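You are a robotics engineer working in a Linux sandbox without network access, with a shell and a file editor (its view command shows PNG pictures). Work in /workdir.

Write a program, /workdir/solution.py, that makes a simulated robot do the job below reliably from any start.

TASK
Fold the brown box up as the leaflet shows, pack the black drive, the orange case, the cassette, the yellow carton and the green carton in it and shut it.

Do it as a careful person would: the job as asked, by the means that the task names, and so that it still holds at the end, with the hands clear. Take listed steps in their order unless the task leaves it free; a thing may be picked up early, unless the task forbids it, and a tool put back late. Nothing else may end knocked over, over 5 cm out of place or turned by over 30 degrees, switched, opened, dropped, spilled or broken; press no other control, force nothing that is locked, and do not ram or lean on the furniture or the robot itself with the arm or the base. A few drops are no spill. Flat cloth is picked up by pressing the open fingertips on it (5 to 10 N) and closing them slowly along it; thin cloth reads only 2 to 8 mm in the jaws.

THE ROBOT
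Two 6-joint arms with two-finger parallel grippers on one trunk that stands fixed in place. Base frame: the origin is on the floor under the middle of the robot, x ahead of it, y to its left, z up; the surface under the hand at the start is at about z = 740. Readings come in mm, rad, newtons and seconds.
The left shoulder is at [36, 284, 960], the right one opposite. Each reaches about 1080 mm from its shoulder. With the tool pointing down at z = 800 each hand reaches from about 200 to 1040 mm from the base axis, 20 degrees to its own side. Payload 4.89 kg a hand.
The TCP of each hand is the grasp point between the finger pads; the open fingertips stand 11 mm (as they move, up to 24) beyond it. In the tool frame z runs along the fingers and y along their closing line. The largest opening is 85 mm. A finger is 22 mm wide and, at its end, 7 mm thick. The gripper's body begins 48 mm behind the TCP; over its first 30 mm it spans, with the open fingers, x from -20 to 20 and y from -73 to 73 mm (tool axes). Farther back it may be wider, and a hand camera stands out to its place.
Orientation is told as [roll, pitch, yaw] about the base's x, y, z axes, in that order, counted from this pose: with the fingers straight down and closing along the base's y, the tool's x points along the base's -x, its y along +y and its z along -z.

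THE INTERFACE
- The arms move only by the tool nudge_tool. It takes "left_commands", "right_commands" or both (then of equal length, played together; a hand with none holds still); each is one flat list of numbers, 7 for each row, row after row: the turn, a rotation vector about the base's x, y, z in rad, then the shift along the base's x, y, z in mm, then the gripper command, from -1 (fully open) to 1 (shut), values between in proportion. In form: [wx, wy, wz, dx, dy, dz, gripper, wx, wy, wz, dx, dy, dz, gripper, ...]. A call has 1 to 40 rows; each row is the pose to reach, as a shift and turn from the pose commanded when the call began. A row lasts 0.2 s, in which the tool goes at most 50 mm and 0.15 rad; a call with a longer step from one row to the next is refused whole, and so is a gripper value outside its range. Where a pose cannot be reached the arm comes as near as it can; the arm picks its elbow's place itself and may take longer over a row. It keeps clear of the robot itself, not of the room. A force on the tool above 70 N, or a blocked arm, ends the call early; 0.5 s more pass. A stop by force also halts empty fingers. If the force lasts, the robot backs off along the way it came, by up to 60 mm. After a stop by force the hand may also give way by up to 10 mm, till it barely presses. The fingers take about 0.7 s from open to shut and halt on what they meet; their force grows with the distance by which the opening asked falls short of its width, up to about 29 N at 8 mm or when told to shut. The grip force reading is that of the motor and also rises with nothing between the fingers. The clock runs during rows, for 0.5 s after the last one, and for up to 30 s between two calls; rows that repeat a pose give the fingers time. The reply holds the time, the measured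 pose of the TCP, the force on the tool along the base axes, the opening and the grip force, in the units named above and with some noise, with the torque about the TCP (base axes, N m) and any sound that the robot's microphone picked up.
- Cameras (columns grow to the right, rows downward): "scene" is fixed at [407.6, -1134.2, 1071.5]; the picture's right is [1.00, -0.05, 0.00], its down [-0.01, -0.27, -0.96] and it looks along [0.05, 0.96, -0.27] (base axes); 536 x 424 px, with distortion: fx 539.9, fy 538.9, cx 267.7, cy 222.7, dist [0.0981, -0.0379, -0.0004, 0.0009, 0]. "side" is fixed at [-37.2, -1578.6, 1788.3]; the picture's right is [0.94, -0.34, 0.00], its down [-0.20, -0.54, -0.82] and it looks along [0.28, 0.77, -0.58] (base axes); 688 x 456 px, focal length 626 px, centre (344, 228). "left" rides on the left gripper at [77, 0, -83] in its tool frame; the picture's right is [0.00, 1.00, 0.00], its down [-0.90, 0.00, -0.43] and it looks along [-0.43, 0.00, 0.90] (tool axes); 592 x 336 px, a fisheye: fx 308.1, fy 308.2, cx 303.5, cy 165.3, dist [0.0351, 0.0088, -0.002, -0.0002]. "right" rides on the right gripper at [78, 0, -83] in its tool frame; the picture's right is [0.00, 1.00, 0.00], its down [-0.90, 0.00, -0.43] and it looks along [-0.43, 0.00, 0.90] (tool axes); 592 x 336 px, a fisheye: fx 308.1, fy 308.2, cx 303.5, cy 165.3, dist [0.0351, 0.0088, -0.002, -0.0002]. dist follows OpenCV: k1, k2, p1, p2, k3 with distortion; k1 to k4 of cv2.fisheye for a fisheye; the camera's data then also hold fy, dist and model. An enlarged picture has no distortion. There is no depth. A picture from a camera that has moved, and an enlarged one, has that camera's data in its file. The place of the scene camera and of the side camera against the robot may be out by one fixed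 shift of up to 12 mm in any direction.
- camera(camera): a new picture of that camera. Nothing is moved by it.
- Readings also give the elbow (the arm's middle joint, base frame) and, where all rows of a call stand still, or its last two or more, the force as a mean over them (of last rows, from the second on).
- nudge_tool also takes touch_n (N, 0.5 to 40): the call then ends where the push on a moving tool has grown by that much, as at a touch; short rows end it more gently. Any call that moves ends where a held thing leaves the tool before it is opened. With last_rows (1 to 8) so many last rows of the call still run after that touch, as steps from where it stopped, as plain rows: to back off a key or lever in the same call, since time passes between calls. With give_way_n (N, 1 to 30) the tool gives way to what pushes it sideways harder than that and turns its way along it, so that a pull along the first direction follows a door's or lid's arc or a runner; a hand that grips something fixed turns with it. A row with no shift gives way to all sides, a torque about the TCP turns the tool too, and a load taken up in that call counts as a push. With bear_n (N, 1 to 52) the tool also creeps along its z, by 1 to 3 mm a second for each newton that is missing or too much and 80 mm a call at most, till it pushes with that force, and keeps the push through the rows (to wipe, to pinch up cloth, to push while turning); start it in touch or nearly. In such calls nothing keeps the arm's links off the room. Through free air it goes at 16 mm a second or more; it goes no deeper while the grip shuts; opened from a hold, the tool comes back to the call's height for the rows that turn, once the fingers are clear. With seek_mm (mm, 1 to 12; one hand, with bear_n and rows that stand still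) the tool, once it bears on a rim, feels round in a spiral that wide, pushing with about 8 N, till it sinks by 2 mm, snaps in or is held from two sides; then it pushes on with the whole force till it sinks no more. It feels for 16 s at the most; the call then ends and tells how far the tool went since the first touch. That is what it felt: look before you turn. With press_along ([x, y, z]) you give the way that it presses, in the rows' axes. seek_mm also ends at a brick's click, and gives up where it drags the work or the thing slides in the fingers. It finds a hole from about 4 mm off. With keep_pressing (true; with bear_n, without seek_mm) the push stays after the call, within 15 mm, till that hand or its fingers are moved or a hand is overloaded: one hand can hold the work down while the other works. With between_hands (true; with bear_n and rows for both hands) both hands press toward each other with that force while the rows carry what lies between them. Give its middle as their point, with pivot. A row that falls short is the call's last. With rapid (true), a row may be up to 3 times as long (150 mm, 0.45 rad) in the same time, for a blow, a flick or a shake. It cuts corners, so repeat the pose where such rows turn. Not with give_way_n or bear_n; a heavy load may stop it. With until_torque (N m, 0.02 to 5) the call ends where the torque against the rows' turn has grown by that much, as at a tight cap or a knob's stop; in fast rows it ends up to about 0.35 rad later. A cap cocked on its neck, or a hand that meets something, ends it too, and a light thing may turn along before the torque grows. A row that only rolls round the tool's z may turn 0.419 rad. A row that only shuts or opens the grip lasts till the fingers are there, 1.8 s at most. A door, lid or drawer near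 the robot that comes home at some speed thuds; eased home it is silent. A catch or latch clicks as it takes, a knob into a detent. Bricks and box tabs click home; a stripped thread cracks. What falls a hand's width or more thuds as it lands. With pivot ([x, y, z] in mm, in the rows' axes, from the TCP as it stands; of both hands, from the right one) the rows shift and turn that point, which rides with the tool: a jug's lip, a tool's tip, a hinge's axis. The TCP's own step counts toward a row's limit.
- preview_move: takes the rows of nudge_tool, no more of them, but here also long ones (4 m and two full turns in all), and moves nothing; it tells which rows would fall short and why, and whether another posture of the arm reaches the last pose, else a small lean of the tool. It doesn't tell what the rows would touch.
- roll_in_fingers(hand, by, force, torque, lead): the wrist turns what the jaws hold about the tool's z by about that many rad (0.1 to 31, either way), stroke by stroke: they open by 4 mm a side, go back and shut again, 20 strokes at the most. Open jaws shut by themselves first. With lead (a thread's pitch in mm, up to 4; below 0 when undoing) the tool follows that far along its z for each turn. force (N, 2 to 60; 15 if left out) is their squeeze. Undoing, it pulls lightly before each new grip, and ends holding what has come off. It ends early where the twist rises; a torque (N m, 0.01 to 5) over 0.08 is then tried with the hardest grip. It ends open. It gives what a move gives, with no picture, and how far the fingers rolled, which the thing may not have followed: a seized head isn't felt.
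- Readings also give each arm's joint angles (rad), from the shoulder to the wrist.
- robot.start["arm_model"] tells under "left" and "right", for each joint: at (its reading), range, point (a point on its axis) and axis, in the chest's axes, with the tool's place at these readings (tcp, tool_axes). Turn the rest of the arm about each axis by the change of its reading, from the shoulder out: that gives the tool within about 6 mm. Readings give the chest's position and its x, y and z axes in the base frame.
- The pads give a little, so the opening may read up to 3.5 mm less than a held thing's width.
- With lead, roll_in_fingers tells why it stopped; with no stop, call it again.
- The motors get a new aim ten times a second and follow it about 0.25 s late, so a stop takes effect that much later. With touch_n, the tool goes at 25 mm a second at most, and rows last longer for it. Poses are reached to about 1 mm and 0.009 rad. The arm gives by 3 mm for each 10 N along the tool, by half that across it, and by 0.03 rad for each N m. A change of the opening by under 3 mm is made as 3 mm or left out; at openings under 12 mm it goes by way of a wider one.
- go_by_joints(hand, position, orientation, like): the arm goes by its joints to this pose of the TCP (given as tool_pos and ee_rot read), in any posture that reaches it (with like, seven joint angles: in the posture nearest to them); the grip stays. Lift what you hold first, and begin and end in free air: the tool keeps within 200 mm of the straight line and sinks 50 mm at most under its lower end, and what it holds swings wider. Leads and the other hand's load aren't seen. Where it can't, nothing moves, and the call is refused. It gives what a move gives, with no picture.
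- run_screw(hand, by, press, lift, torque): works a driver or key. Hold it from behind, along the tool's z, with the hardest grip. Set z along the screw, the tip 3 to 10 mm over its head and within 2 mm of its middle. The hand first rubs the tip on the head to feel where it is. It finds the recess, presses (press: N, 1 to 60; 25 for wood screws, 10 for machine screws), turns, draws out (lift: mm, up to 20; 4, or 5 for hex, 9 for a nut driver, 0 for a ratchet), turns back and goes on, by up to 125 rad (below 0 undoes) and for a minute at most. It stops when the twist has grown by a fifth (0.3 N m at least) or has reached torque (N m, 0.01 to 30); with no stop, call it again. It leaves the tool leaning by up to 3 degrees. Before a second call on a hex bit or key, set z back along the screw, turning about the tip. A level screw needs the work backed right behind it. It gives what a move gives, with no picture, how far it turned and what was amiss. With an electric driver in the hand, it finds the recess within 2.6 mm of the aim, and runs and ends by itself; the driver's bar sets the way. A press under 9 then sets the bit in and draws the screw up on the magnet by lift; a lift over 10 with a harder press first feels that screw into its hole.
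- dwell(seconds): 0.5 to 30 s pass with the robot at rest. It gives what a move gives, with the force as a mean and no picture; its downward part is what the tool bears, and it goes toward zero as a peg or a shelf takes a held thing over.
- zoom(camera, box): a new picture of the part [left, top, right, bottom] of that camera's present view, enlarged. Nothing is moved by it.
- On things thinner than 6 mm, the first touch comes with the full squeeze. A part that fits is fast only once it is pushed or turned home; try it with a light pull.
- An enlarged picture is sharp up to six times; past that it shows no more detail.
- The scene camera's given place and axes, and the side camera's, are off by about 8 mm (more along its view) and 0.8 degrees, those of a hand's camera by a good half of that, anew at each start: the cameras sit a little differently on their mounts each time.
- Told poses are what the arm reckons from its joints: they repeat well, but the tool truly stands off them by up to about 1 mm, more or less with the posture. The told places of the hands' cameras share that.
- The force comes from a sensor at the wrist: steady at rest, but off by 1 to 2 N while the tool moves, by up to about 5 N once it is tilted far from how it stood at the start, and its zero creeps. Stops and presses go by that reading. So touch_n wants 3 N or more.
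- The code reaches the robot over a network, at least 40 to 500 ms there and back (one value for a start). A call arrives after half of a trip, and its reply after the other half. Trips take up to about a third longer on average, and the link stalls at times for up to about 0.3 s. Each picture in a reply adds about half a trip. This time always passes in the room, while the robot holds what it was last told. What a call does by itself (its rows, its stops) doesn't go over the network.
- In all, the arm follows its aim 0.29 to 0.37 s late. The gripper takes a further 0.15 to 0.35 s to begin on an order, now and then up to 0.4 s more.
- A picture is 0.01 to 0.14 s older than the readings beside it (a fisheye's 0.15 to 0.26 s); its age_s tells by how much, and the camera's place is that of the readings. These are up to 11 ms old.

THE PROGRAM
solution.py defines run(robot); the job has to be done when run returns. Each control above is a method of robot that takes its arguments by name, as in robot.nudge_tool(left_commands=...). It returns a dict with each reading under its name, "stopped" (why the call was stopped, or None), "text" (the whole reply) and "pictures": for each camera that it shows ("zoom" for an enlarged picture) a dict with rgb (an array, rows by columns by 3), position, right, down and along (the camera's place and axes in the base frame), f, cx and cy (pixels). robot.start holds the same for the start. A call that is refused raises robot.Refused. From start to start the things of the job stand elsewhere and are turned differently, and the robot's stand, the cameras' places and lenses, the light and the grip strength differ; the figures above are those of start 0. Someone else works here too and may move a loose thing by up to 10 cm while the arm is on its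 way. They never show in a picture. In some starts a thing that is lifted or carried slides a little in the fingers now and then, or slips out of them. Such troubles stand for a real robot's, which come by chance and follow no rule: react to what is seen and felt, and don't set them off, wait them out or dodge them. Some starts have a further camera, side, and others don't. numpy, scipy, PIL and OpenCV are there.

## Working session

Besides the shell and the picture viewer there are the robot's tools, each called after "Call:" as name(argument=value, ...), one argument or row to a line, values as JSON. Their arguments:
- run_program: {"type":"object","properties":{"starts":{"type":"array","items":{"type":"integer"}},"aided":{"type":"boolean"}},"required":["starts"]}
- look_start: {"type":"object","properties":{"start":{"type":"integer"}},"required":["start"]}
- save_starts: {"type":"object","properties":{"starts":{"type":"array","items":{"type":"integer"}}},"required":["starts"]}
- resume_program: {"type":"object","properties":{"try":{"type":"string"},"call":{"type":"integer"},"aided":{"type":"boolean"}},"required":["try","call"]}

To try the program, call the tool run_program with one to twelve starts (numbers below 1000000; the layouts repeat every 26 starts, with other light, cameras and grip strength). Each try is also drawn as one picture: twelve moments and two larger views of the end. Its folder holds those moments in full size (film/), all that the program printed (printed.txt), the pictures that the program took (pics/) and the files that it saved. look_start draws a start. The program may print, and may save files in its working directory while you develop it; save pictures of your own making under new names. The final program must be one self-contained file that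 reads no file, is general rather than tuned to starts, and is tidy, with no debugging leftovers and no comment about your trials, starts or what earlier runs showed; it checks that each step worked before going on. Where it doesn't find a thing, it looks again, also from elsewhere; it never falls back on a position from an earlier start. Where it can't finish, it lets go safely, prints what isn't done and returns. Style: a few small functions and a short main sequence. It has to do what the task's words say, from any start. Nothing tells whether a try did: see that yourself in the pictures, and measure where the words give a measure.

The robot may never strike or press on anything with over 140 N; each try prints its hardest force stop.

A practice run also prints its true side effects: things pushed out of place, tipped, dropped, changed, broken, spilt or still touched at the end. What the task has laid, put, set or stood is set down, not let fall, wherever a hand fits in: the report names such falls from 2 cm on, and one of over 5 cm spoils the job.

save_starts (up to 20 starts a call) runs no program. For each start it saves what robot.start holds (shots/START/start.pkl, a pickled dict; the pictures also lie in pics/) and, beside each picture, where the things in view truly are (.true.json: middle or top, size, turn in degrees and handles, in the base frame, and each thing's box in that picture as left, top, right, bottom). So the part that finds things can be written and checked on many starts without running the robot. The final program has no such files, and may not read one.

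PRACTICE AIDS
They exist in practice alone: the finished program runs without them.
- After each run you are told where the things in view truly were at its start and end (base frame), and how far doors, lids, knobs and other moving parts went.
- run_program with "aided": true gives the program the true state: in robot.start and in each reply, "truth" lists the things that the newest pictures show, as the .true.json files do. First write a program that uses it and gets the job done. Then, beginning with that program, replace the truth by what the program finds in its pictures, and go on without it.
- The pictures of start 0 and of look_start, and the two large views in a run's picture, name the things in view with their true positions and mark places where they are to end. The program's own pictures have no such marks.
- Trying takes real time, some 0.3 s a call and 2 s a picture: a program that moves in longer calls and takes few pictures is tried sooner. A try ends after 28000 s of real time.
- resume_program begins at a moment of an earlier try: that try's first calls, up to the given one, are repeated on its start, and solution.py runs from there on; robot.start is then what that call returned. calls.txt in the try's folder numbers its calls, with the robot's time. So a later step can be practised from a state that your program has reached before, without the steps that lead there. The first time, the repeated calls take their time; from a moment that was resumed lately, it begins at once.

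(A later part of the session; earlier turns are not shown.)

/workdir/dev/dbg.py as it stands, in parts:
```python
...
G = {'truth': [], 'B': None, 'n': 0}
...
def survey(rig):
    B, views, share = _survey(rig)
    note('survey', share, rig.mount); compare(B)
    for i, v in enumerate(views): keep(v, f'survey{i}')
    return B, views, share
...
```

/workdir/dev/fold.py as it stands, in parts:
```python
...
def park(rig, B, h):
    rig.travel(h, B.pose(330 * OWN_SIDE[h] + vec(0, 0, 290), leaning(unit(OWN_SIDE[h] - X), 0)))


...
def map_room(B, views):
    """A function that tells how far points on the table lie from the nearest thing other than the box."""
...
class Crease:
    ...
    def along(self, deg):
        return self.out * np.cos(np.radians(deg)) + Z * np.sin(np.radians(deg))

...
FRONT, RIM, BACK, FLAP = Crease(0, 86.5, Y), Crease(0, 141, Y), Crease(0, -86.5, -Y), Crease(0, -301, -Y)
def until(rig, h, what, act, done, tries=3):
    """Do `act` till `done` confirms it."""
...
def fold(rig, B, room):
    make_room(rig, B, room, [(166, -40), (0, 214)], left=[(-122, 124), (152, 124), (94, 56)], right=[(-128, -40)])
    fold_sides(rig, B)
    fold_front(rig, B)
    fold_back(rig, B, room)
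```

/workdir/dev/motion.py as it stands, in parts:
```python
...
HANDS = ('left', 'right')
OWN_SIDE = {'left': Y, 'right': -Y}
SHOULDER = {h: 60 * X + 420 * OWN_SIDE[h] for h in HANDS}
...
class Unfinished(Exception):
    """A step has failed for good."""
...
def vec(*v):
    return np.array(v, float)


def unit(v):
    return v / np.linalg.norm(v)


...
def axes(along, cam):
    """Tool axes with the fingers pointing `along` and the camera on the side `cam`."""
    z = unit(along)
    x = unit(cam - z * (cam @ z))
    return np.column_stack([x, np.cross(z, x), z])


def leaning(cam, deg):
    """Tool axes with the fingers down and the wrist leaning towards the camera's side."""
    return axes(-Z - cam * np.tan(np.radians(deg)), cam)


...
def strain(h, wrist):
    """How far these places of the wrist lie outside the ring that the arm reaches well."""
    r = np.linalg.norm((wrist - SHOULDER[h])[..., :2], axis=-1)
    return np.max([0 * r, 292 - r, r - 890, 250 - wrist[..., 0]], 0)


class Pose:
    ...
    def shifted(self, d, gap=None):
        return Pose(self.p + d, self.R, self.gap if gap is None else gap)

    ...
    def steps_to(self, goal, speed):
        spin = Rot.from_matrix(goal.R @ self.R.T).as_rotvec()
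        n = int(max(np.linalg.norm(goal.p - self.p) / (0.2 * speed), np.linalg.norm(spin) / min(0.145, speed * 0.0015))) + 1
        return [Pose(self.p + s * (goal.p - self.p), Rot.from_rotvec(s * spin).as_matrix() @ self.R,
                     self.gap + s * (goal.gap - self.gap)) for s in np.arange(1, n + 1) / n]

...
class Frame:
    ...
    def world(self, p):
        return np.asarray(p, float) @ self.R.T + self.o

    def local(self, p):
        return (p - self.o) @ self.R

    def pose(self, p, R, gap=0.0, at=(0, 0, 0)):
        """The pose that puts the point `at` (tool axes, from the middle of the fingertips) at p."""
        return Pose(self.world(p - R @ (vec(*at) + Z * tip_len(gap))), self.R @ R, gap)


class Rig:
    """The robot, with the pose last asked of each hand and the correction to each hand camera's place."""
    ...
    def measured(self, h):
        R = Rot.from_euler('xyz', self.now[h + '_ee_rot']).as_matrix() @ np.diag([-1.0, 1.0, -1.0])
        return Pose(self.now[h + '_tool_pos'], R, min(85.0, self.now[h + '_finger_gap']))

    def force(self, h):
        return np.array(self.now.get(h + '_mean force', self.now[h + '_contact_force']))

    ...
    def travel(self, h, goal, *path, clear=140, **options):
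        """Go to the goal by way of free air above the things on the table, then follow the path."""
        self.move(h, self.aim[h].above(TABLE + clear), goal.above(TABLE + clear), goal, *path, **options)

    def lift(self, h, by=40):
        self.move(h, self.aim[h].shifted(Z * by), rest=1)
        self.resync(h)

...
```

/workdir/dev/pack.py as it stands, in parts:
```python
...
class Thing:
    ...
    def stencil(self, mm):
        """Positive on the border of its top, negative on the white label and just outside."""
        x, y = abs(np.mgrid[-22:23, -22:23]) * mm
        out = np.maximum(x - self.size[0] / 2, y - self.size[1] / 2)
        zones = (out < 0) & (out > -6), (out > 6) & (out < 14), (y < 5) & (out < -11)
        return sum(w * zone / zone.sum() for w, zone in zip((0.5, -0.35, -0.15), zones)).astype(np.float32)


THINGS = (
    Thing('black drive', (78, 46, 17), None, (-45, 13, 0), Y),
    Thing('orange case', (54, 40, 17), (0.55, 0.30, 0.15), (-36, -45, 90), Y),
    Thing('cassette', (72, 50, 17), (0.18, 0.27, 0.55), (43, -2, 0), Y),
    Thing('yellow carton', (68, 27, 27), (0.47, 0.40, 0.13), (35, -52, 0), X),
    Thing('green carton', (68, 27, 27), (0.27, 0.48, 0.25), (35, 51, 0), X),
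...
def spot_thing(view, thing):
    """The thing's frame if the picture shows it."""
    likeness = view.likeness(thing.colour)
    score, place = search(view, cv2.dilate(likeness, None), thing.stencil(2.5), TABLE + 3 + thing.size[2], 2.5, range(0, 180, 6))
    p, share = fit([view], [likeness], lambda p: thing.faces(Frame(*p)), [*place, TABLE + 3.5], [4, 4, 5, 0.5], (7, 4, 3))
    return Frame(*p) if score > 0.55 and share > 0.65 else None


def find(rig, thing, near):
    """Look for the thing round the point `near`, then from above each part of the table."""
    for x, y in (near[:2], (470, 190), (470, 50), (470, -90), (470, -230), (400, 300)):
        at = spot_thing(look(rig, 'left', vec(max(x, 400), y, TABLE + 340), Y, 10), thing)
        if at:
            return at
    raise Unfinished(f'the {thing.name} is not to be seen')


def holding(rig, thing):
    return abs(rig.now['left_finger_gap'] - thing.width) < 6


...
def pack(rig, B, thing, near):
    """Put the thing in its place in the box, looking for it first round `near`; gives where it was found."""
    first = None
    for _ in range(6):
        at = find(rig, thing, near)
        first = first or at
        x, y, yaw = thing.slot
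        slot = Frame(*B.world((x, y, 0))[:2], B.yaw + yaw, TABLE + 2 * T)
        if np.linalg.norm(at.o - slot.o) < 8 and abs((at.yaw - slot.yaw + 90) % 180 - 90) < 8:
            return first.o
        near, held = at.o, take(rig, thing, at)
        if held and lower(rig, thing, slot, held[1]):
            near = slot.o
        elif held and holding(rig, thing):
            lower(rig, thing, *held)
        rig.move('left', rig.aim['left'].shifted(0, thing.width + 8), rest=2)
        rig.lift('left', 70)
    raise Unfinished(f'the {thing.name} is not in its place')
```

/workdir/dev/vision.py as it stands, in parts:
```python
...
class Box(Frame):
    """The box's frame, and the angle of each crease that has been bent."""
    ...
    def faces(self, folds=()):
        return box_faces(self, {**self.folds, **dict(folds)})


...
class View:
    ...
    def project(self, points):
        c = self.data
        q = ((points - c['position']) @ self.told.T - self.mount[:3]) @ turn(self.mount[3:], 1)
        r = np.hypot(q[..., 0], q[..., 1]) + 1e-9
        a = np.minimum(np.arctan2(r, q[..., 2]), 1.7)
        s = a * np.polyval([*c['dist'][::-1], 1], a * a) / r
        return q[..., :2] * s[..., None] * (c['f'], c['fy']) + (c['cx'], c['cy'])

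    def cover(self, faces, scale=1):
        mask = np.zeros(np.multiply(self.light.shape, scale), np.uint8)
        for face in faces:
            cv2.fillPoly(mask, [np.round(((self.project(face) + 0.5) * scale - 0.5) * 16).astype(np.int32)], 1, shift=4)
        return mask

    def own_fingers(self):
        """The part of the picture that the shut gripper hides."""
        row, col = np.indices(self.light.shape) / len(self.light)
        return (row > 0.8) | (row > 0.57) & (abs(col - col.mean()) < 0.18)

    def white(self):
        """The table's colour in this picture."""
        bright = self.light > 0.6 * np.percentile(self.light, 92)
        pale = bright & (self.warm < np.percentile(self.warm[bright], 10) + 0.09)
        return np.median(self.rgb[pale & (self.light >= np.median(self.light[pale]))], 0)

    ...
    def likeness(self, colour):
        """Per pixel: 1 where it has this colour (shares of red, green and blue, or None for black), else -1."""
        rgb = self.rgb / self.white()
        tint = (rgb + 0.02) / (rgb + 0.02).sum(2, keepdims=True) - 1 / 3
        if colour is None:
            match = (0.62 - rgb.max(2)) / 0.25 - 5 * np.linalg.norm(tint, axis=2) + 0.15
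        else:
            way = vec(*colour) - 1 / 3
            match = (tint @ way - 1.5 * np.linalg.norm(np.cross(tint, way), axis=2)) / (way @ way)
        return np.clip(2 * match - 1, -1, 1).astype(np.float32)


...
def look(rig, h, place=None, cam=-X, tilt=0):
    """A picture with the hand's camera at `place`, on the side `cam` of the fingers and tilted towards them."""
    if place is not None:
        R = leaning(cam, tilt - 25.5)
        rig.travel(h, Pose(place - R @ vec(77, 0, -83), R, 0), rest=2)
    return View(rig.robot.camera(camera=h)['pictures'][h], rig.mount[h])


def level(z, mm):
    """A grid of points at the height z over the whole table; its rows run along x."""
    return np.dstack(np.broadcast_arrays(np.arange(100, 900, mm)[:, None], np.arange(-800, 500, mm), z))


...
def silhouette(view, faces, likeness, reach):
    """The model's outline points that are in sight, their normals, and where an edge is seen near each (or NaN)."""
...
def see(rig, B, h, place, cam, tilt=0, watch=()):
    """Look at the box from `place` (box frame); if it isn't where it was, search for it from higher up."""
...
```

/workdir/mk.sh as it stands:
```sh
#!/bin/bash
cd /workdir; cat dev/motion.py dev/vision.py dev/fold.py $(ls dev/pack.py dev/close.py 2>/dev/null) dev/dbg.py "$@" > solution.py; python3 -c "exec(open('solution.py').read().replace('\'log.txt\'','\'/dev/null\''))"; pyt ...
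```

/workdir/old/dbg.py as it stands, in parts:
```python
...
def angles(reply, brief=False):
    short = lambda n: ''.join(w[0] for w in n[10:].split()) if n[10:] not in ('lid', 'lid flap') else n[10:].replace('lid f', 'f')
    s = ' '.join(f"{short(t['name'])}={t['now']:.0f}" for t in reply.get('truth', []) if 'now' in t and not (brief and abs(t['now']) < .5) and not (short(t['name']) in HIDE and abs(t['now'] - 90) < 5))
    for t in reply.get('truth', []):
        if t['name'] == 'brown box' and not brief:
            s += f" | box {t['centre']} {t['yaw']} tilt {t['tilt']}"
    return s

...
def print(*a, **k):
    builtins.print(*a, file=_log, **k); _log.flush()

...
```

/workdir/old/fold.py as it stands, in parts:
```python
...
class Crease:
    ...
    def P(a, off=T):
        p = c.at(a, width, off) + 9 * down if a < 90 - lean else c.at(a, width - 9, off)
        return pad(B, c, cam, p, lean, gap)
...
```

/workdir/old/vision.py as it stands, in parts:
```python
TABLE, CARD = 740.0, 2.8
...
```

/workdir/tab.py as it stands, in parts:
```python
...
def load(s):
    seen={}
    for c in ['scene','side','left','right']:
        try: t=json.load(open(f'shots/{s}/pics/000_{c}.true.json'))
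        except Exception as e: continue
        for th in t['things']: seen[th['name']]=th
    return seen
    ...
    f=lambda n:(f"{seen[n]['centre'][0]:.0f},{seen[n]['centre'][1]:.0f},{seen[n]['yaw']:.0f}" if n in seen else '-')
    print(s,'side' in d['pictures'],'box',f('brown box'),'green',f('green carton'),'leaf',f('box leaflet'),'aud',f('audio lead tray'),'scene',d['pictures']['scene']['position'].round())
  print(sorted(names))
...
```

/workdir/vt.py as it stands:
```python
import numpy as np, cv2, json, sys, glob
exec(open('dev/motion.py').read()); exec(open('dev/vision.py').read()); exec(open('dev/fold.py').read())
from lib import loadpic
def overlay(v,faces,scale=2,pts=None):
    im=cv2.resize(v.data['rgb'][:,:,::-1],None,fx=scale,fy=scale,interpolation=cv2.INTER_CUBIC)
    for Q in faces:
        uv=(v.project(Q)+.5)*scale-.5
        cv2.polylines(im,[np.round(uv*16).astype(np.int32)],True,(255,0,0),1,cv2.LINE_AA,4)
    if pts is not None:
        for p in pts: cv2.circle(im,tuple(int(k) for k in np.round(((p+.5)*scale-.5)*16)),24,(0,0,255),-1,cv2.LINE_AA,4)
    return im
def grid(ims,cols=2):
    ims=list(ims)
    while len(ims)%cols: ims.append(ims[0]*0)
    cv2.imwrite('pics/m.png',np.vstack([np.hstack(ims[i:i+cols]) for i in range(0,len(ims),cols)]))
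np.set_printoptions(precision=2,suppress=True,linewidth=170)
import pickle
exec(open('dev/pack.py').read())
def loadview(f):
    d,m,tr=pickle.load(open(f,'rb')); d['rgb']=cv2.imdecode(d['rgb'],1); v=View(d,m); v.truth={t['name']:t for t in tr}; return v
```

View /workdir/pics/m.png

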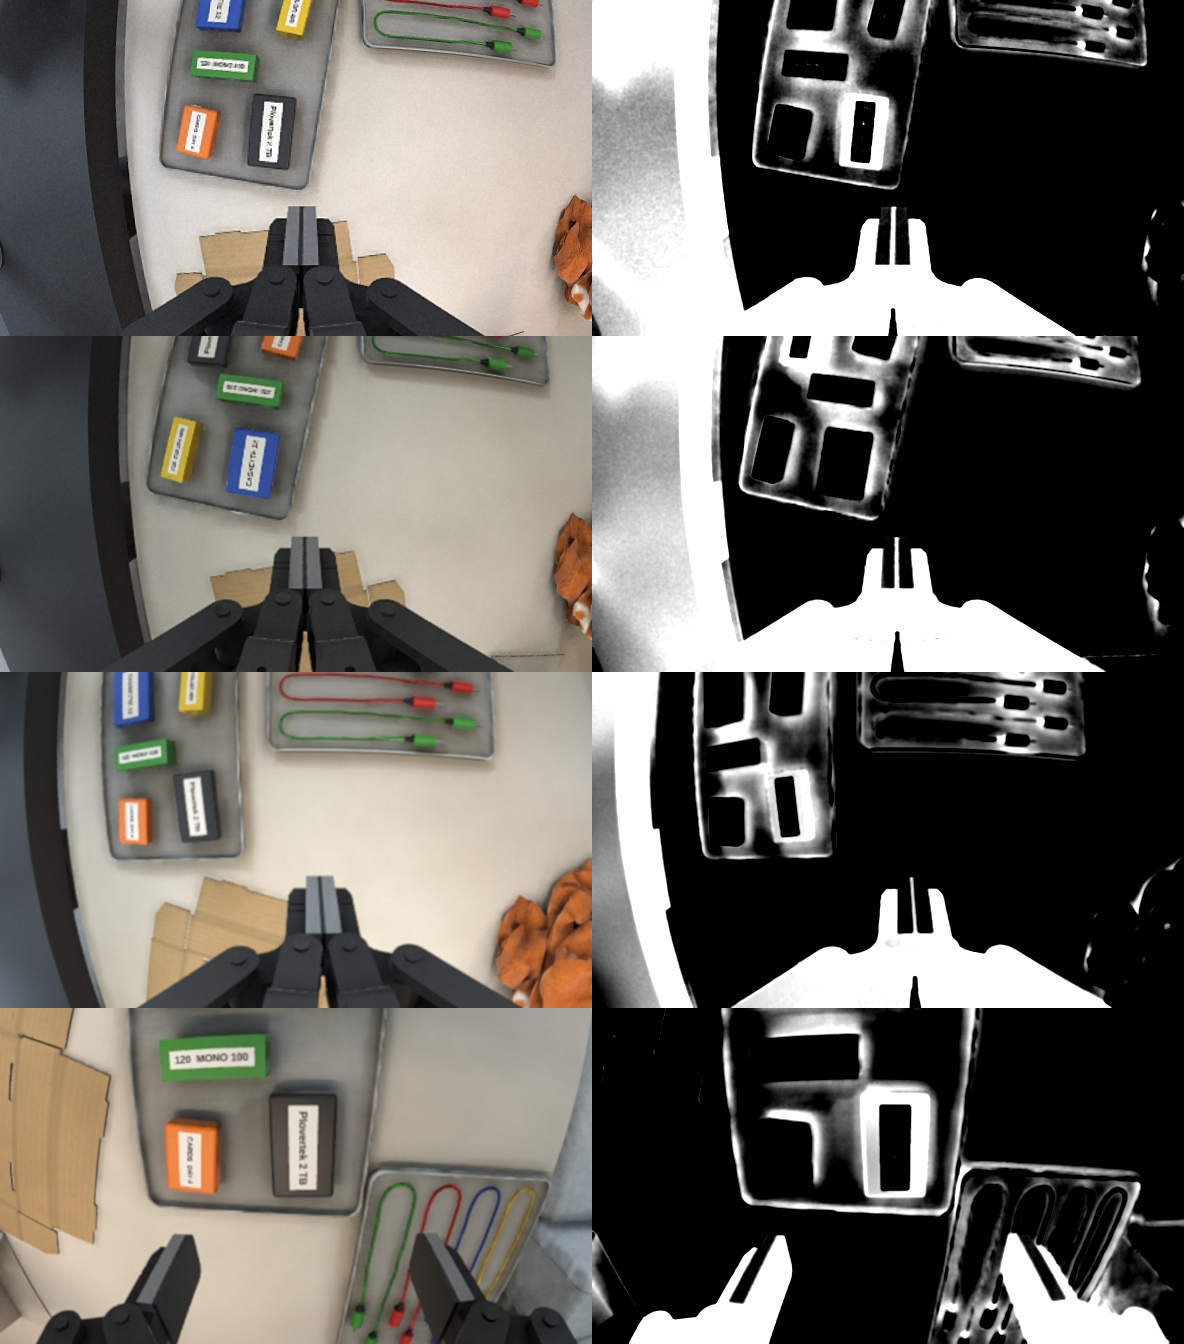

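```bash
cd /workdir && python3 - <<'E'
s=open('dev/vision.py').read()
s=s.replace("match = (0.62 - rgb.max(2)) / 0.25 - 5 * np.linalg.norm(tint, axis=2) + 0.15","match = 0.5 - 1.4 * np.log(rgb.max(2) / 0.38 + 0.02) - 5 * np.maximum(0, np.linalg.norm(tint, axis=2) - 0.05)")
s=s.replace("return np.clip(2 * match - 1, -1, 1).astype(np.float32)","return np.clip(2 * match - 1, -1.2, 1.2).astype(np.float32)")
open('dev/vision.py','w').write(s)
s=open('dev/pack.py').read()
s=s.replace("look(rig, 'left', vec(max(x, 400), y, TABLE + 340), Y, 10)","look(rig, 'left', vec(max(x, 380), y + 100, TABLE + 310), Y, 25)")
open('dev/pack.py','w').write(s)
E
cat > t_item2.py <<'E'
exec(open('vt.py').read())
from tab import load
_s,_f=search,fit; G={}
def search(*a): r=_s(*a); G['s']=r[0]; return r
def fit(*a): r=_f(*a); G['f']=r[1]; return r
R={th.name:[] for th in THINGS}
for f in sorted(sum((glob.glob(p) for p in sys.argv[1:]),[])):
    if 'survey' in f: continue
    v=loadview(f); s=int(f.split('_start')[1].split('/')[0])%26
    for th in THINGS:
        if th.name[:3]!=f[-7:-4]: continue
        t=v.truth.get(th.name) or load(s)[th.name]
        uv=v.project(vec(*t['centre'])); vis=40<uv[0]<550 and 35<uv[1]<190
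        F=spot_thing(v,th)
        e=np.linalg.norm(F.o[:2]-t['centre'][:2]) if F else np.nan
        if F and e<10: R[th.name].append((G['s'],G['f'],e,abs((F.yaw-t['yaw']+180)%180-90)))
        elif F or vis: print(f,'FALSE' if F else 'missed',f"{G['s']:.2f} {G['f']:.2f}",uv)
for n,r in R.items():
    if r: r=np.array(r); print(n,len(r),'min',r.min(0)[:2],'median',np.median(r,0),'max',r.max(0)[2:])
E
python3 t_item2.py 'runs/028_*/view*.pkl'
```

```text
runs/028_start17/view026_bla.pkl missed 0.74 0.65 [263.36 155.53]
runs/028_start19/view093_yel.pkl missed 0.71 0.60 [307.5  110.49]
runs/028_start22/view022_bla.pkl missed 0.67 0.52 [196.78 134.33]
runs/028_start22/view024_bla.pkl missed 0.65 0.52 [234.72 164.77]
runs/028_start22/view026_bla.pkl missed 0.63 0.53 [233.15  37.55]
runs/028_start24/view022_bla.pkl missed 0.78 0.61 [147.71  45.13]
black drive 43 min [0.64 0.66] median [0.76 0.92 0.96 0.26] max [2.74 1.21]
orange case 14 min [0.75 0.71] median [0.84 0.83 1.08 0.27] max [2.96 1.52]
cassette 10 min [0.75 0.78] median [0.84 0.86 0.92 0.27] max [1.95 0.59]
yellow carton 6 min [0.7  0.68] median [0.84 1.   1.09 0.37] max [1.6  0.79]
green carton 6 min [0.8  0.85] median [0.9  1.   0.83 0.51] max [1.88 0.72]
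```

```bash
cd /workdir && cat > t_show.py <<'E'
exec(open('vt.py').read())
_f=fit; G={}
def fit(*a): r=_f(*a); G['p']=r[0]; return r
ims=[]
for f in sys.argv[1:]:
    v=loadview(f); th=[t for t in THINGS if t.name[:3]==f[-7:-4]][0]; spot_thing(v,th); F=Frame(*G['p']); L=v.likeness(th.colour)
    i,n,seen=silhouette(v,th.faces(F),L,3); c=(v.project(F.o)*4).astype(int); c=np.clip(c,(200,200),(592*4-200,336*4-200))
    a=overlay(v,[],4,seen[np.isfinite(seen[:,0])]); b=cv2.resize(cv2.cvtColor(np.uint8((L+1.2)*106),8),None,fx=4,fy=4,interpolation=cv2.INTER_CUBIC)
    ims+=[im[c[1]-200:c[1]+200,c[0]-200:c[0]+200][::1,50:350] for im in (a,b)]
grid(ims,4)
E
python3 t_show.py runs/028_start17/view026_bla.pkl runs/028_start19/view093_yel.pkl runs/028_start22/view022_bla.pkl runs/028_start24/view022_bla.pkl
```

```text
(no output)
```

View /workdir/pics/m.png

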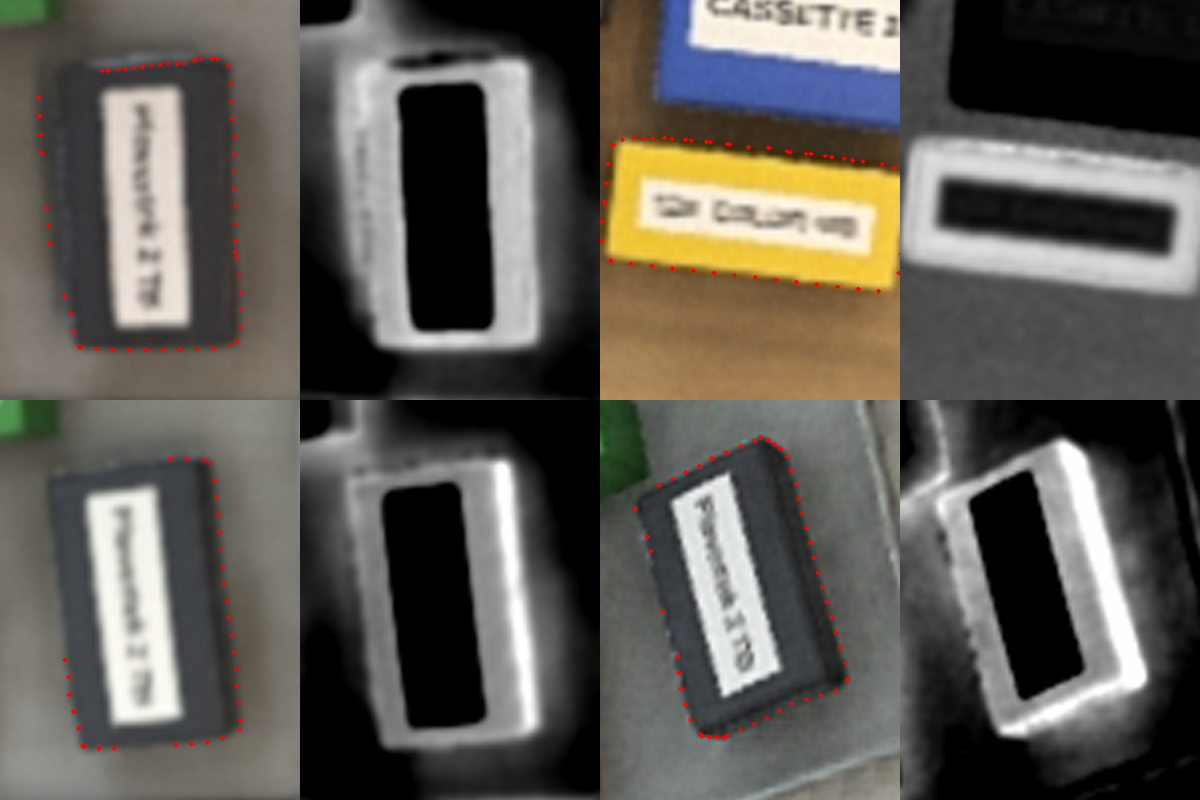

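```bash
cd /workdir && python3 - <<'E'
s=open('dev/vision.py').read()
s=s.replace("0.5 - 1.4 * np.log(rgb.max(2) / 0.38 + 0.02) - 5 *","0.5 - 2.2 * np.log(rgb.max(2) / 0.42 + 0.02) - 10 *")
s=s.replace("return np.clip(2 * match - 1, -1.2, 1.2).astype(np.float32)","return np.clip(2 * match - 1, -2, 2).astype(np.float32)")
s=s.replace("Per pixel: 1 where it has this colour (shares of red, green and blue, or None for black), else -1.","Per pixel: about 1 where it has this colour (shares of red, green and blue; None for black), else -1.")
open('dev/vision.py','w').write(s)
s=open('dev/pack.py').read()
s=s.replace("search(view, cv2.dilate(likeness, None), thing.stencil(2.5), TABLE + 3 + thing.size[2], 2.5, range(0, 180, 6))","search(view, cv2.dilate(likeness.clip(-1, 1), None), thing.stencil(2.5),\n                          TABLE + 3 + thing.size[2], 2.5, range(0, 180, 6))")
s=s.replace("score > 0.55 and share > 0.65","score > 0.55 and share > 0.55")
open('dev/pack.py','w').write(s)
E
python3 t_item2.py 'runs/028_*/view*.pkl'; cat > t_false.py <<'E'
exec(open('vt.py').read())
from tab import load
_s,_f=search,fit; G={}
def search(*a): r=_s(*a); G['s']=r[0]; return r
def fit(*a): r=_f(*a); G['f']=r[1]; G['p']=r[0]; return r
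R={th.name:[] for th in THINGS}
for f in sorted(sum((glob.glob(p) for p in sys.argv[1:]),[])):
    v=loadview(f); s=int(f.split('_start')[1].split('/')[0])%26
    for th in THINGS:
        t=v.truth.get(th.name) or load(s)[th.name]; spot_thing(v,th)
        if np.linalg.norm(G['p'][:2]-t['centre'][:2])>25: R[th.name].append((round(float(G['s']),2),round(float(G['f']),2),f[9:]))
for n,r in R.items(): print(n,len(r),sorted(r,key=lambda q:-min(q[:2]))[:3])
E
python3 t_false.py 'runs/028_*/view*survey[0356].pkl' 'runs/028_start4/view*bla.pkl' 'runs/028_start17/view*bla.pkl'
```

```text
black drive 49 min [0.66 0.6 ] median [0.83 0.94 1.03 0.28] max [2.71 1.32]
orange case 14 min [0.72 0.74] median [0.8  0.84 1.04 0.26] max [2.96 0.63]
cassette 10 min [0.75 0.78] median [0.81 0.86 0.91 0.17] max [1.95 0.53]
yellow carton 7 min [0.69 0.6 ] median [0.77 1.   1.11 0.4 ] max [2.46 0.79]
green carton 6 min [0.72 0.88] median [0.83 1.   0.81 0.45] max [1.19 0.74]
black drive 38 [(0.61, 0.8, 'start24/view020_survey5.pkl'), (0.64, 0.54, 'start0/view020_survey3.pkl'), (0.54, 0.64, 'start24/view020_survey0.pkl')]
orange case 29 [(0.4, 0.52, 'start4/view037_bla.pkl'), (0.36, 0.26, 'start4/view035_bla.pkl'), (0.28, 0.22, 'start17/view032_bla.pkl')]
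cassette 32 [(0.15, 0.52, 'start4/view020_survey5.pkl'), (0.13, 0.24, 'start10/view020_survey6.pkl'), (0.13, 0.03, 'start17/view030_bla.pkl')]
yellow carton 40 [(0.53, 0.65, 'start4/view020_survey5.pkl'), (0.48, 0.53, 'start8/view020_survey0.pkl'), (0.45, 0.46, 'start22/view020_survey0.pkl')]
green carton 35 [(0.56, 0.52, 'start24/view020_survey0.pkl'), (0.55, 0.51, 'start22/view020_survey0.pkl'), (0.38, 0.4, 'start17/view032_bla.pkl')]
```

```bash
cd /workdir && python3 - <<'E'
exec(open('vt.py').read())
for f in ('runs/028_start24/view020_survey5.pkl','runs/028_start0/view020_survey3.pkl'):
    v=loadview(f); th=THINGS[0]; L=v.likeness(None)
    sc,p=search(v, cv2.dilate(L.clip(-1, 1), None), th.stencil(2.5),760,2.5,range(0,180,6)); print(sc,p,v.project(vec(*p[:2],760)))
E
grep -h "HEARD" -A1 runs/028_start6/log.txt | head -4 | cut -c1-170; for s in 10 19; do grep "take\|lower\|pack\|STOP" runs/028_start$s/log.txt | cut -c1-130 | head -11; done; grep -c "lower" runs/028_start{10,19}/log.txt
```

```text
0.61414593 (np.float64(517.5), np.float64(-652.5), 0) [ 69.06 313.73]
0.63874257 (np.float64(557.5), np.float64(-762.5), 0) [38.6  34.69]
    HEARD left hand out of reach, approached as far as the arm can: row 7 (row 7: joint 3 at its end (1 is at the shoulder); short by 3.0 mm and 0.07 rad)
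    HEARD left hand out of reach, approached as far as the arm can: row 1 (row 1: joint 3 at its end (1 is at the shoulder); short by 4.0 mm and 0.052 rad)
    HEARD left hand out of reach, approached as far as the arm can: row 1 (row 1: joint 3 at its end (1 is at the shoulder); short by 4.0 mm and 0.035 rad)
    HEARD left hand out of reach, approached as far as the arm can: row 1 (row 1: joint 3 at its end (1 is at the shoulder); short by 7.0 mm and 0.105 rad)
#30 64s take L [-59.3 267.5 128.7] F[0.1 0.  0.1] g85  thing [-60.4 267.2  12. ] yaw 21 tilt 0
#32 66s pack L [-59.3 267.5 119.4] F[0.1 0.1 0.1] g54  thing [-60.4 267.2  12. ] yaw 21 tilt 0
#33 68s pack L [-59.7 267.6 189.7] F[ 0.1  0.  -0.7] g54  thing [-60.4 267.2  12. ] yaw 21 tilt 0
#36 78s take L [-59.5 265.6 129.6] F[ 0.2 -0.   0.1] g85  thing [-60.4 267.2  12. ] yaw 21 tilt 0
#38 80s pack L [-60.1 266.6 120.5] F[ 0.2 -0.1  0.2] g54  thing [-60.4 267.2  12. ] yaw 21 tilt 0
#39 82s pack L [-60.2 266.2 189.7] F[ 0.3 -0.5 -0.3] g54  thing [-60.4 267.2  12. ] yaw 21 tilt 0
#42 91s take L [-59.7 265.5 129.8] F[ 0.3 -0.4  0.1] g85  thing [-60.4 267.2  12. ] yaw 21 tilt 0
#44 94s take L [-61.  265.5  43.8] F[ 0.5 -0.4 -0.2] g58  thing [-60.4 267.2  12. ] yaw 21 tilt 0
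#45 97s take L [-61.  265.5  11.2] F[ 0.1 -0.7  0. ] g58  thing [-60.4 267.2  12. ] yaw 21 tilt 0
#46 99s take L [-60.9 265.5   9. ] F[ 0.1 -0.5  0.3] g46  thing [-60.  265.2  12. ] yaw 22 tilt 0
#47 100s take L [-60.8 265.4  33.4] F[ 0.2 -0.4 -1.3] g46  thing [-60.  265.2  37. ] yaw 22 tilt 0
#37 68s take L [-11.  361.8 129. ] F[0.2 0.1 0.2] g85  thing [-11.  362.6  12. ] yaw 9 tilt 0
#39 69s take L [-11.8 362.   44. ] F[0.3 0.5 0. ] g58  thing [-11.  362.6  12. ] yaw 9 tilt 0
#40 71s take L [-11.8 362.1  10.7] F[-0.1  0.2  0.8] g58  thing [-11.  362.6  12. ] yaw 9 tilt 0
#41 73s take L [-11.7 362.1   8.6] F[-0.2  0.2  0.9] g46  thing [-10.8 361.6  12. ] yaw 10 tilt 0
#42 74s take L [-11.3 362.   33.4] F[ 0.3 -0.1 -1.3] g46  thing [-10.8 361.6  37. ] yaw 10 tilt 0
#43 78s lower L [-45.2  13.   70. ] F[-0.3  0.4 -0.9] g46  thing [-44.3  12.5  74. ] yaw 0 tilt 0
#44 81s lower L [-45.7  13.5   8. ] F[ 0.   0.4 -1. ] g46  thing [-44.5  13.5  12. ] yaw 0 tilt 0
#45 83s pack L [-45.7  13.6   9.5] F[-0.1  0.6 -0.2] g54  thing [-45.4  13.3  11. ] yaw 0 tilt 0
#46 84s pack L [-45.4  13.3  79.3] F[ 0.3 -0.3 -0.3] g54  thing [-45.4  13.3  11. ] yaw 0 tilt 0
#51 96s take L [  9.7 283.2 129.9] F[0.3 0.3 0. ] g85  thing [  9.4 282.6  12. ] yaw 1 tilt 0
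#53 97s take L [  9.  282.3  42.6] F[-0.2 -0.2  0.1] g52  thing [  9.4 282.6  12. ] yaw 1 tilt 0
runs/028_start10/log.txt:10
runs/028_start19/log.txt:10
```

```bash
cd /workdir && python3 - <<'E'
s=open('dev/pack.py').read()
s=s.replace("    return Frame(*p) if score > 0.55 and share > 0.55 else None","    below = np.linalg.norm(p[:2] - view.data['position'][:2]) < 280\n    return Frame(*p) if below and score > 0.58 and share > 0.55 else None")
s=s.replace('''        rig.move('left', rig.aim['left'].shifted(0, thing.width + 8), rest=2)
        rig.lift('left', 70)
    raise Unfinished(f'the {thing.name} is not in its place')
''','''        rig.move('left', rig.aim['left'].shifted(0, max(thing.width + 8, rig.aim['left'].gap)), rest=2)
        rig.lift('left', 70)
    raise Unfinished(f'the {thing.name} is not in its place')


def pack_all(rig, B):
    near = B.world((0, 300, 0))
    for thing in THINGS:
        see(rig, B, 'left', (-30, 30, 300), -X, 12)
        near = pack(rig, B, thing, near)
''')
open('dev/pack.py','w').write(s)
E
cat > dev/close.py <<'E'

# ---------------------------------------------------------------- shutting

def lid_at(wall, bend, r, off=T):
    """The point r along the lid's outer face, with the back wall and the lid at these angles."""
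    return BACK.at(wall, 51.5) + r * BACK.along(wall + bend) + off * BACK.along(wall + bend - 90)


def back_up(rig, B, h, x, z, lean):
    """Stand the shut fingers against the wall at this hand's end, so that the box can't slide that way."""
    def at(y, height):
        return B.pose(x * X + y * OWN_SIDE[h] + height * Z, leaning(OWN_SIDE[h], lean), at=(-11, 0, 0))

    rig.move(h, at(115, 110), at(100, z))
    rig.move(h, at(88.5, z), speed=30)


def bring_lid(rig, B):
    """Push the lid from behind, up and over, till it stands 20 degrees ajar; the right hand keeps it there."""
    def on_lid(wall, bend, lean):
        return B.pose(lid_at(wall, bend, 140) + 55 * X, leaning(-Y, lean), at=(-11, 0, 0))

    rig.travel('left', B.pose(vec(55, 120, 140), leaning(Y, 25)))
    back_up(rig, B, 'left', 55, 35, 25)
    under = on_lid(12, 0, 45)
    rig.travel('right', under.shifted(B.R @ vec(0, -90, 130)), under.shifted(B.R @ vec(0, -60, 60)), under, clear=220)
    rig.move('right', *[on_lid(*step) for step in ((25, 0, 45), (40, 0, 45), (55, 0, 45), (70, 0, 40), (80, 0, 35), (90, 0, 30),
                                                   (90, 15, 30), (90, 30, 28), (90, 40, 26), (90, 50, 25))], speed=120)
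    rig.move('left', rig.aim['left'].shifted(B.R @ vec(0, 60, 40)), B.pose(vec(-35, 150, 150), leaning(-X, 0), 85))
    rig.move('right', on_lid(90, 60, 25), on_lid(90, 70, 25), speed=80)
    B.folds.update(back=90, lid=69)


def tuck_flap(rig, B):
    """With one left finger on the lid, bend the flap in with the other and lower both behind the front wall."""
    def straddle(ajar, outer, r=106):
        span = outer - lid_at(90, 90 - ajar, r)
        gap = min(85, np.linalg.norm(span))
        return B.pose(outer - 35 * X, axes(np.cross(span, X), -X), gap, at=(0, gap / 2, 0))

    first = straddle(20, vec(0, 112, 92), 120)
    rig.move('left', first.shifted(Z * 40), first, speed=100)
    rig.move('right', rig.aim['right'].shifted(B.R @ vec(0, -20, 40)))
    back_up(rig, B, 'right', -35, 40, 15)
    hinge = lid_at(90, 70, 163, 0)
    rig.move('left', *[straddle(20, hinge + 43.6 * FRONT.along(-a)) for a in (46, 56, 66, 78, 90)], speed=40, rest=2)
    for ajar in (16, 12, 8):
        rig.move('left', straddle(ajar, vec(0, 77.6 - 0.35 * ajar, 61)), speed=30, rest=1)
    rig.move('left', straddle(8, vec(0, 95, 66)), speed=30, rest=1)
    rig.lift('left', 40)


def press_lid(rig, B):
    rig.move('left', B.pose(vec(0, 55, 110), leaning(-X, 0)), rest=2)
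    rig.move('left', B.pose(vec(0, 55, 53), leaning(-X, 0)), speed=30, rest=5)
    rig.lift('left', 80)


def shut(rig, B):
    def act():
        bring_lid(rig, B)
        track_box(look(rig, 'left', B.world((-70, 120, 260)), B.R @ -X, 12), B, ())
        tuck_flap(rig, B)
        press_lid(rig, B)
        rig.move('right', rig.aim['right'].shifted(B.R @ vec(0, -40, 0)), speed=60)
        park(rig, B, 'right')

    def closed():
        B.folds.update(flap=88, lid=91)
        see(rig, B, 'left', (-130, 20, 260), -X, 25, ('lid',))
        return B.folds['lid'] > 85

    see(rig, B, 'left', (-30, 30, 300), -X, 12)
    until(rig, 'left', 'the lid does not stay shut', act, closed, 1)
E
cat > dev/main.py <<'E'

def run(robot):
    rig = Rig(robot)
    try:
        B, views, _ = survey(rig)
        fold(rig, B, map_room(B, views))
        pack_all(rig, B)
        shut(rig, B)
        park(rig, B, 'left')
    except (Unfinished, Snag, robot.Refused) as trouble:
        print('Not done:', trouble)
E
cat > dry.py <<'E'
"""Dry run: the program's moves against a model of the arms' reach, with the truth for vision."""
exec(open('vt.py').read()); exec(open('dev/close.py').read())
from tab import load
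def margins(h,P):
    w=P.p-242*P.R[:,2]; d=(w-SHOULDER[h])[:2]; r=np.hypot(*d)
    a=np.arctan2(d[1],d[0])+OWN_SIDE[h][1]*np.arcsin(min(1,133/r)); u=vec(np.cos(a),np.sin(a),0); n=np.cross(Z,u)
    z5=unit(np.cross(P.R[:,2],n)); z5*=np.sign(z5@u)
    p4=w-100*z5-SHOULDER[h]-960*Z; ru=p4@u
    far=821-np.hypot(ru,p4[2]); near=np.hypot(ru,max(0,p4[2]-50))-143
    half=45+18*P.gap/85
    body=min((P.p+P.R@vec(i*20,j*half,-30))[0] for i in(-1,1) for j in(-1,1))-(175 if P.p[2]<830 else 0)
    return far,near,body
class Fake:
    def __init__(s): s.now={h+k:v for h in HANDS for k,v in(('_tool_pos',[600,300*OWN_SIDE[h][1],1000]),('_ee_rot',[0,0,0]),('_finger_gap',85),('_contact_force',[0,0,0]))}
    def dwell(s,**k): return s.now
    def camera(s,camera): return {'pictures':{camera:None}}
W={}
def move(s,h,*path,speed=240,rest=0,**o):
    f=sys._getframe(1); via=''
    while f.f_code.co_name in('travel','lift','bear','look','see'): via='/'+f.f_code.co_name; f=f.f_back
    rows=[s.aim[h]]
    for g in path: rows+=rows[-1].steps_to(g,240)
    for q in rows[1:]:
        for k,m in zip(('far','near','body'),margins(h,q)):
            key=f.f_code.co_name+via+':'+h[0]+':'+k; W[key]=min(W.get(key,99),m)
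    s.aim[h]=rows[-1]; s.now['left_finger_gap']=CUR.width if CUR else 0
    return False
Rig.move=move; Rig.resync=lambda s,h:None
_View=View; CUR=None
def track_box(v,B,watch):
    for n in watch: B.folds[n]={'front':88,'back':30,'flap':40,'lid':91}.get(n,88)
    return True
_prise=prise
def prise(*a): _prise(*a); return True
def spot_box(v,f): return 1,TRUE
def fit(v,l,m,p,*a): return np.array(p,float),1
def spot_thing(v,th):
    global CUR; CUR=th; return AT[th.name]
_lower=lower
def lower(rig,th,frame,lean): AT[th.name]=frame; return _lower(rig,th,frame,lean)
_best=best_place
def best_place(B,room,fingers,work):
    F=_best(B,room,fingers,work)
    pts=B.local(np.concatenate(B.faces()))[:,:2]; pts=pts[(pts[:,0]>-50)|(pts[:,1]>100)]
    if np.linalg.norm(F.world((0,-200,0))-B.world((0,-200,0)))<5:
        LOG.append(f"[{B.o[0]:.0f},{B.o[1]:.0f},{B.yaw:.0f} o{room(B.world(pts@(X,Y))).min():.0f} f{room(B.world(np.array(fingers)@(X,Y))).min():.0f} s{max(strain(h,B.world(np.array(work[h])@(X,Y))).max() for h in HANDS):.0f}]")
        SN.append([f.copy() for f in B.faces()])
    return F
class Dummy:
    def __init__(s,*a): pass
    def cardness(s): return None
ims=[]
for s in map(int,sys.argv[1:]) if sys.argv[1:] else range(26):
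    t=load(s); b=t['brown box']; TRUE=(*b['centre'][:2],b['yaw']%360-180); W.clear(); LOG=[]; SN=[]
    AT={th.name:Frame(*t[th.name]['centre'][:2],t[th.name]['yaw']+90,744) for th in THINGS}
    fs=sorted(glob.glob(f'runs/*_start{s}/view*survey*.pkl'))[-7:]
    View=_View; room=map_room(Box(*TRUE),[loadview(f) for f in fs]) if fs else lambda p:np.full(len(p),99.)
    View=Dummy; rig=Rig(Fake()); B,_,_=survey(rig); fold(rig,B,room); pack_all(rig,B); shut(rig,B); park(rig,B,'left')
    print(s,'' if fs else '(no map)',*LOG,{k:round(v) for k,v in W.items() if v<4})
    if fs:
        g=level(TABLE,3); im=cv2.cvtColor(np.uint8(255*(room(g.reshape(-1,3)[:32000*1]) [0]>-1))*np.ones(g.shape[:2],np.uint8),8)
        for i in range(len(g)): im[i][room(g[i])<1]=0
        for faces,col in zip(SN,((0,160,255),(0,200,0),(255,0,0))):
            for f in faces: cv2.polylines(im,[np.round((f[:,1::-1]-(-800,100))/3).astype(np.int32)],True,col)
        im=im[::-1,::-1][40:,60:400].copy(); cv2.putText(im,str(s),(3,20),0,.7,(0,0,255),2); ims.append(im)
if ims: grid(ims,4)
E
python3 dry.py
```

```text
0  [422,-264,-23 o4 f9 s8] [464,-222,-41 o30 f39 s1] [533,-204,-60 o2 f11 s11] {'park/travel:l:far': -25, 'check/see:r:near': -65, 'prise/travel:r:near': -90, 'prise:r:near': -93, 'push_over:r:near': 0, 'raise_lid/travel:r:near': -95, 'raise_lid:r:near': -72, 'bring_lid/travel:r:near': -67, 'bring_lid:r:near': -66}
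1 (no map) [431,-177,-8 o99 f99 s0] [464,-153,-14 o99 f99 s1] [482,-147,-4 o99 f99 s0] {}
2  [415,-126,-20 o13 f17 s0] [430,-120,-16 o51 f29 s0] [463,-105,-1 o14 f99 s0] {}
3 (no map) [439,-144,3 o99 f99 s0] [454,-138,4 o99 f99 s1] [454,-138,4 o99 f99 s0] {}
4  [391,-158,10 o20 f20 s1] [427,-107,-9 o53 f16 s1] [448,-92,2 o24 f69 s0] {'sweep/travel:l:body': -3}
5 (no map) [468,-206,-1 o99 f99 s0] [486,-200,1 o99 f99 s0] [486,-200,1 o99 f99 s0] {}
6  [463,-257,-34 o10 f79 s0] [487,-245,-40 o31 f75 s1] [550,-224,-22 o18 f15 s1] {'survey/look:l:far': -10, 'slide/travel:l:far': -9, 'check/see:l:far': -9, 'sweep/travel:l:far': -10, 'prise/travel:l:far': -9, 'roll_in/travel:l:far': -9}
7 (no map) [567,-146,-5 o99 f99 s0] [567,-146,-5 o99 f99 s0] [567,-146,-5 o99 f99 s0] {}
8  [599,-164,9 o13 f17 s0] [593,-170,13 o5 f5 s0] [593,-170,13 o44 f62 s0] {}
9 (no map) [457,-200,20 o99 f99 s0] [457,-200,20 o99 f99 s0] [457,-200,20 o99 f99 s0] {}
10  [411,-207,-10 o18 f17 s0] [456,-162,-24 o76 f48 s0] [486,-150,-5 o63 f54 s1] {}
11 (no map) [533,-100,-7 o99 f99 s0] [533,-100,-7 o99 f99 s0] [533,-100,-7 o99 f99 s0] {}
12 (no map) [451,-257,-4 o99 f99 s0] [490,-251,5 o99 f99 s1] [490,-251,5 o99 f99 s0] {}
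13 (no map) [522,-194,2 o99 f99 s0] [522,-194,2 o99 f99 s0] [522,-194,2 o99 f99 s0] {}
14 (no map) [461,-249,-6 o99 f99 s0] [497,-243,1 o99 f99 s0] [497,-243,1 o99 f99 s0] {}
15 (no map) [449,-247,8 o99 f99 s0] [470,-247,14 o99 f99 s0] [470,-247,14 o99 f99 s0] {}
16  [411,-184,12 o11 f21 s3] [441,-124,8 o9 f16 s1] [441,-124,8 o13 f31 s0] {}
17  [441,-282,19 o8 f21 s13] [444,-285,16 o17 f7 s19] [444,-285,16 o50 f101 s0] {'push_over:r:near': 3, 'sweep/travel:r:near': -3}
18 (no map) [513,-125,-22 o99 f99 s0] [513,-125,-22 o99 f99 s0] [522,-122,-19 o99 f99 s0] {}
19  [415,-233,-8 o17 f10 s15] [466,-176,-25 o33 f19 s1] [496,-146,-8 o9 f22 s1] {'prise/travel:r:near': 3, 'prise:r:near': 2, 'push_over:r:near': 1}
20 (no map) [459,-237,-1 o99 f99 s0] [489,-231,4 o99 f99 s1] [489,-231,4 o99 f99 s0] {}
21 (no map) [539,-125,-19 o99 f99 s0] [539,-125,-19 o99 f99 s0] [539,-125,-19 o99 f99 s0] {}
22  [419,-161,-16 o11 f38 s0] [440,-143,-22 o36 f55 s0] [479,-128,-4 o17 f82 s0] {}
23 (no map) [418,-195,6 o99 f99 s1] [457,-180,14 o99 f99 s0] [457,-180,14 o99 f99 s0] {}
24  [403,-224,-25 o12 f17 s0] [445,-191,-37 o31 f37 s1] [499,-95,-42 o19 f17 s2] {'check/see:r:near': -29, 'prise/travel:r:near': -43, 'prise:r:near': -46, 'raise_lid/travel:r:near': -47, 'raise_lid:r:near': -28, 'bring_lid/travel:r:near': -118, 'bring_lid:r:near': -104}
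25  [588,-209,18 o7 f27 s0] [588,-209,18 o7 f2 s0] [588,-209,18 o21 f82 s5] {}
```

View /workdir/pics/m.png

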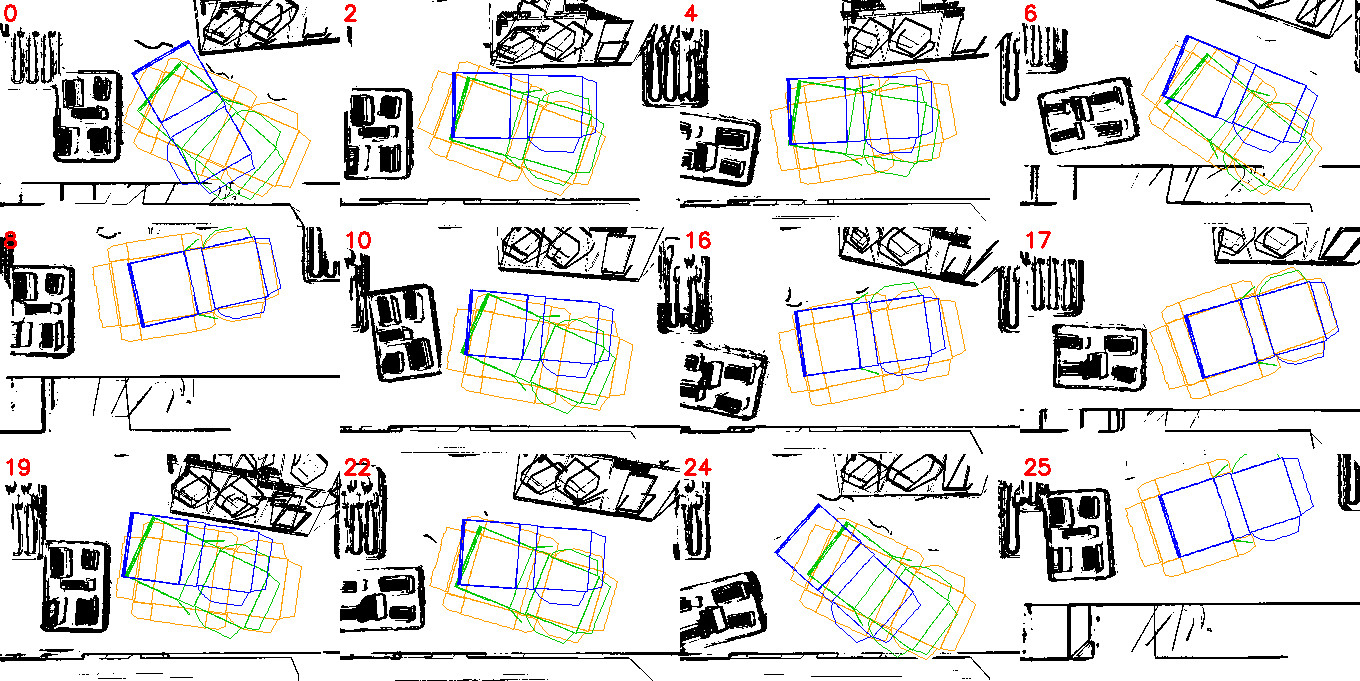

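```bash
cd /workdir && python3 - <<'E'
exec(open('vt.py').read())
from tab import load
ims=[]
for s,k in ((0,(1,4,5)),(24,(2,4,5))):
    b=load(s)['brown box']; B=Box(*b['centre'][:2],b['yaw']%360-180)
    for i in k:
        view=loadview(glob.glob(f'runs/028_start{s}/view*survey{i}.pkl')[0])
        rough = cv2.morphologyEx(view.light, cv2.MORPH_GRADIENT, np.ones((3, 3))) / view.white().mean()
        rough[view.own_fingers() | (cv2.dilate(view.cover(B.faces()), np.ones((11, 11))) > 0)] = 0
        im=view.data['rgb'][:,:,::-1].copy(); im[rough>.12]=(0,0,255); ims.append(cv2.resize(im,None,fx=.75,fy=.75,interpolation=cv2.INTER_AREA))
grid(ims,3)
E
```

```text
(no output)
```

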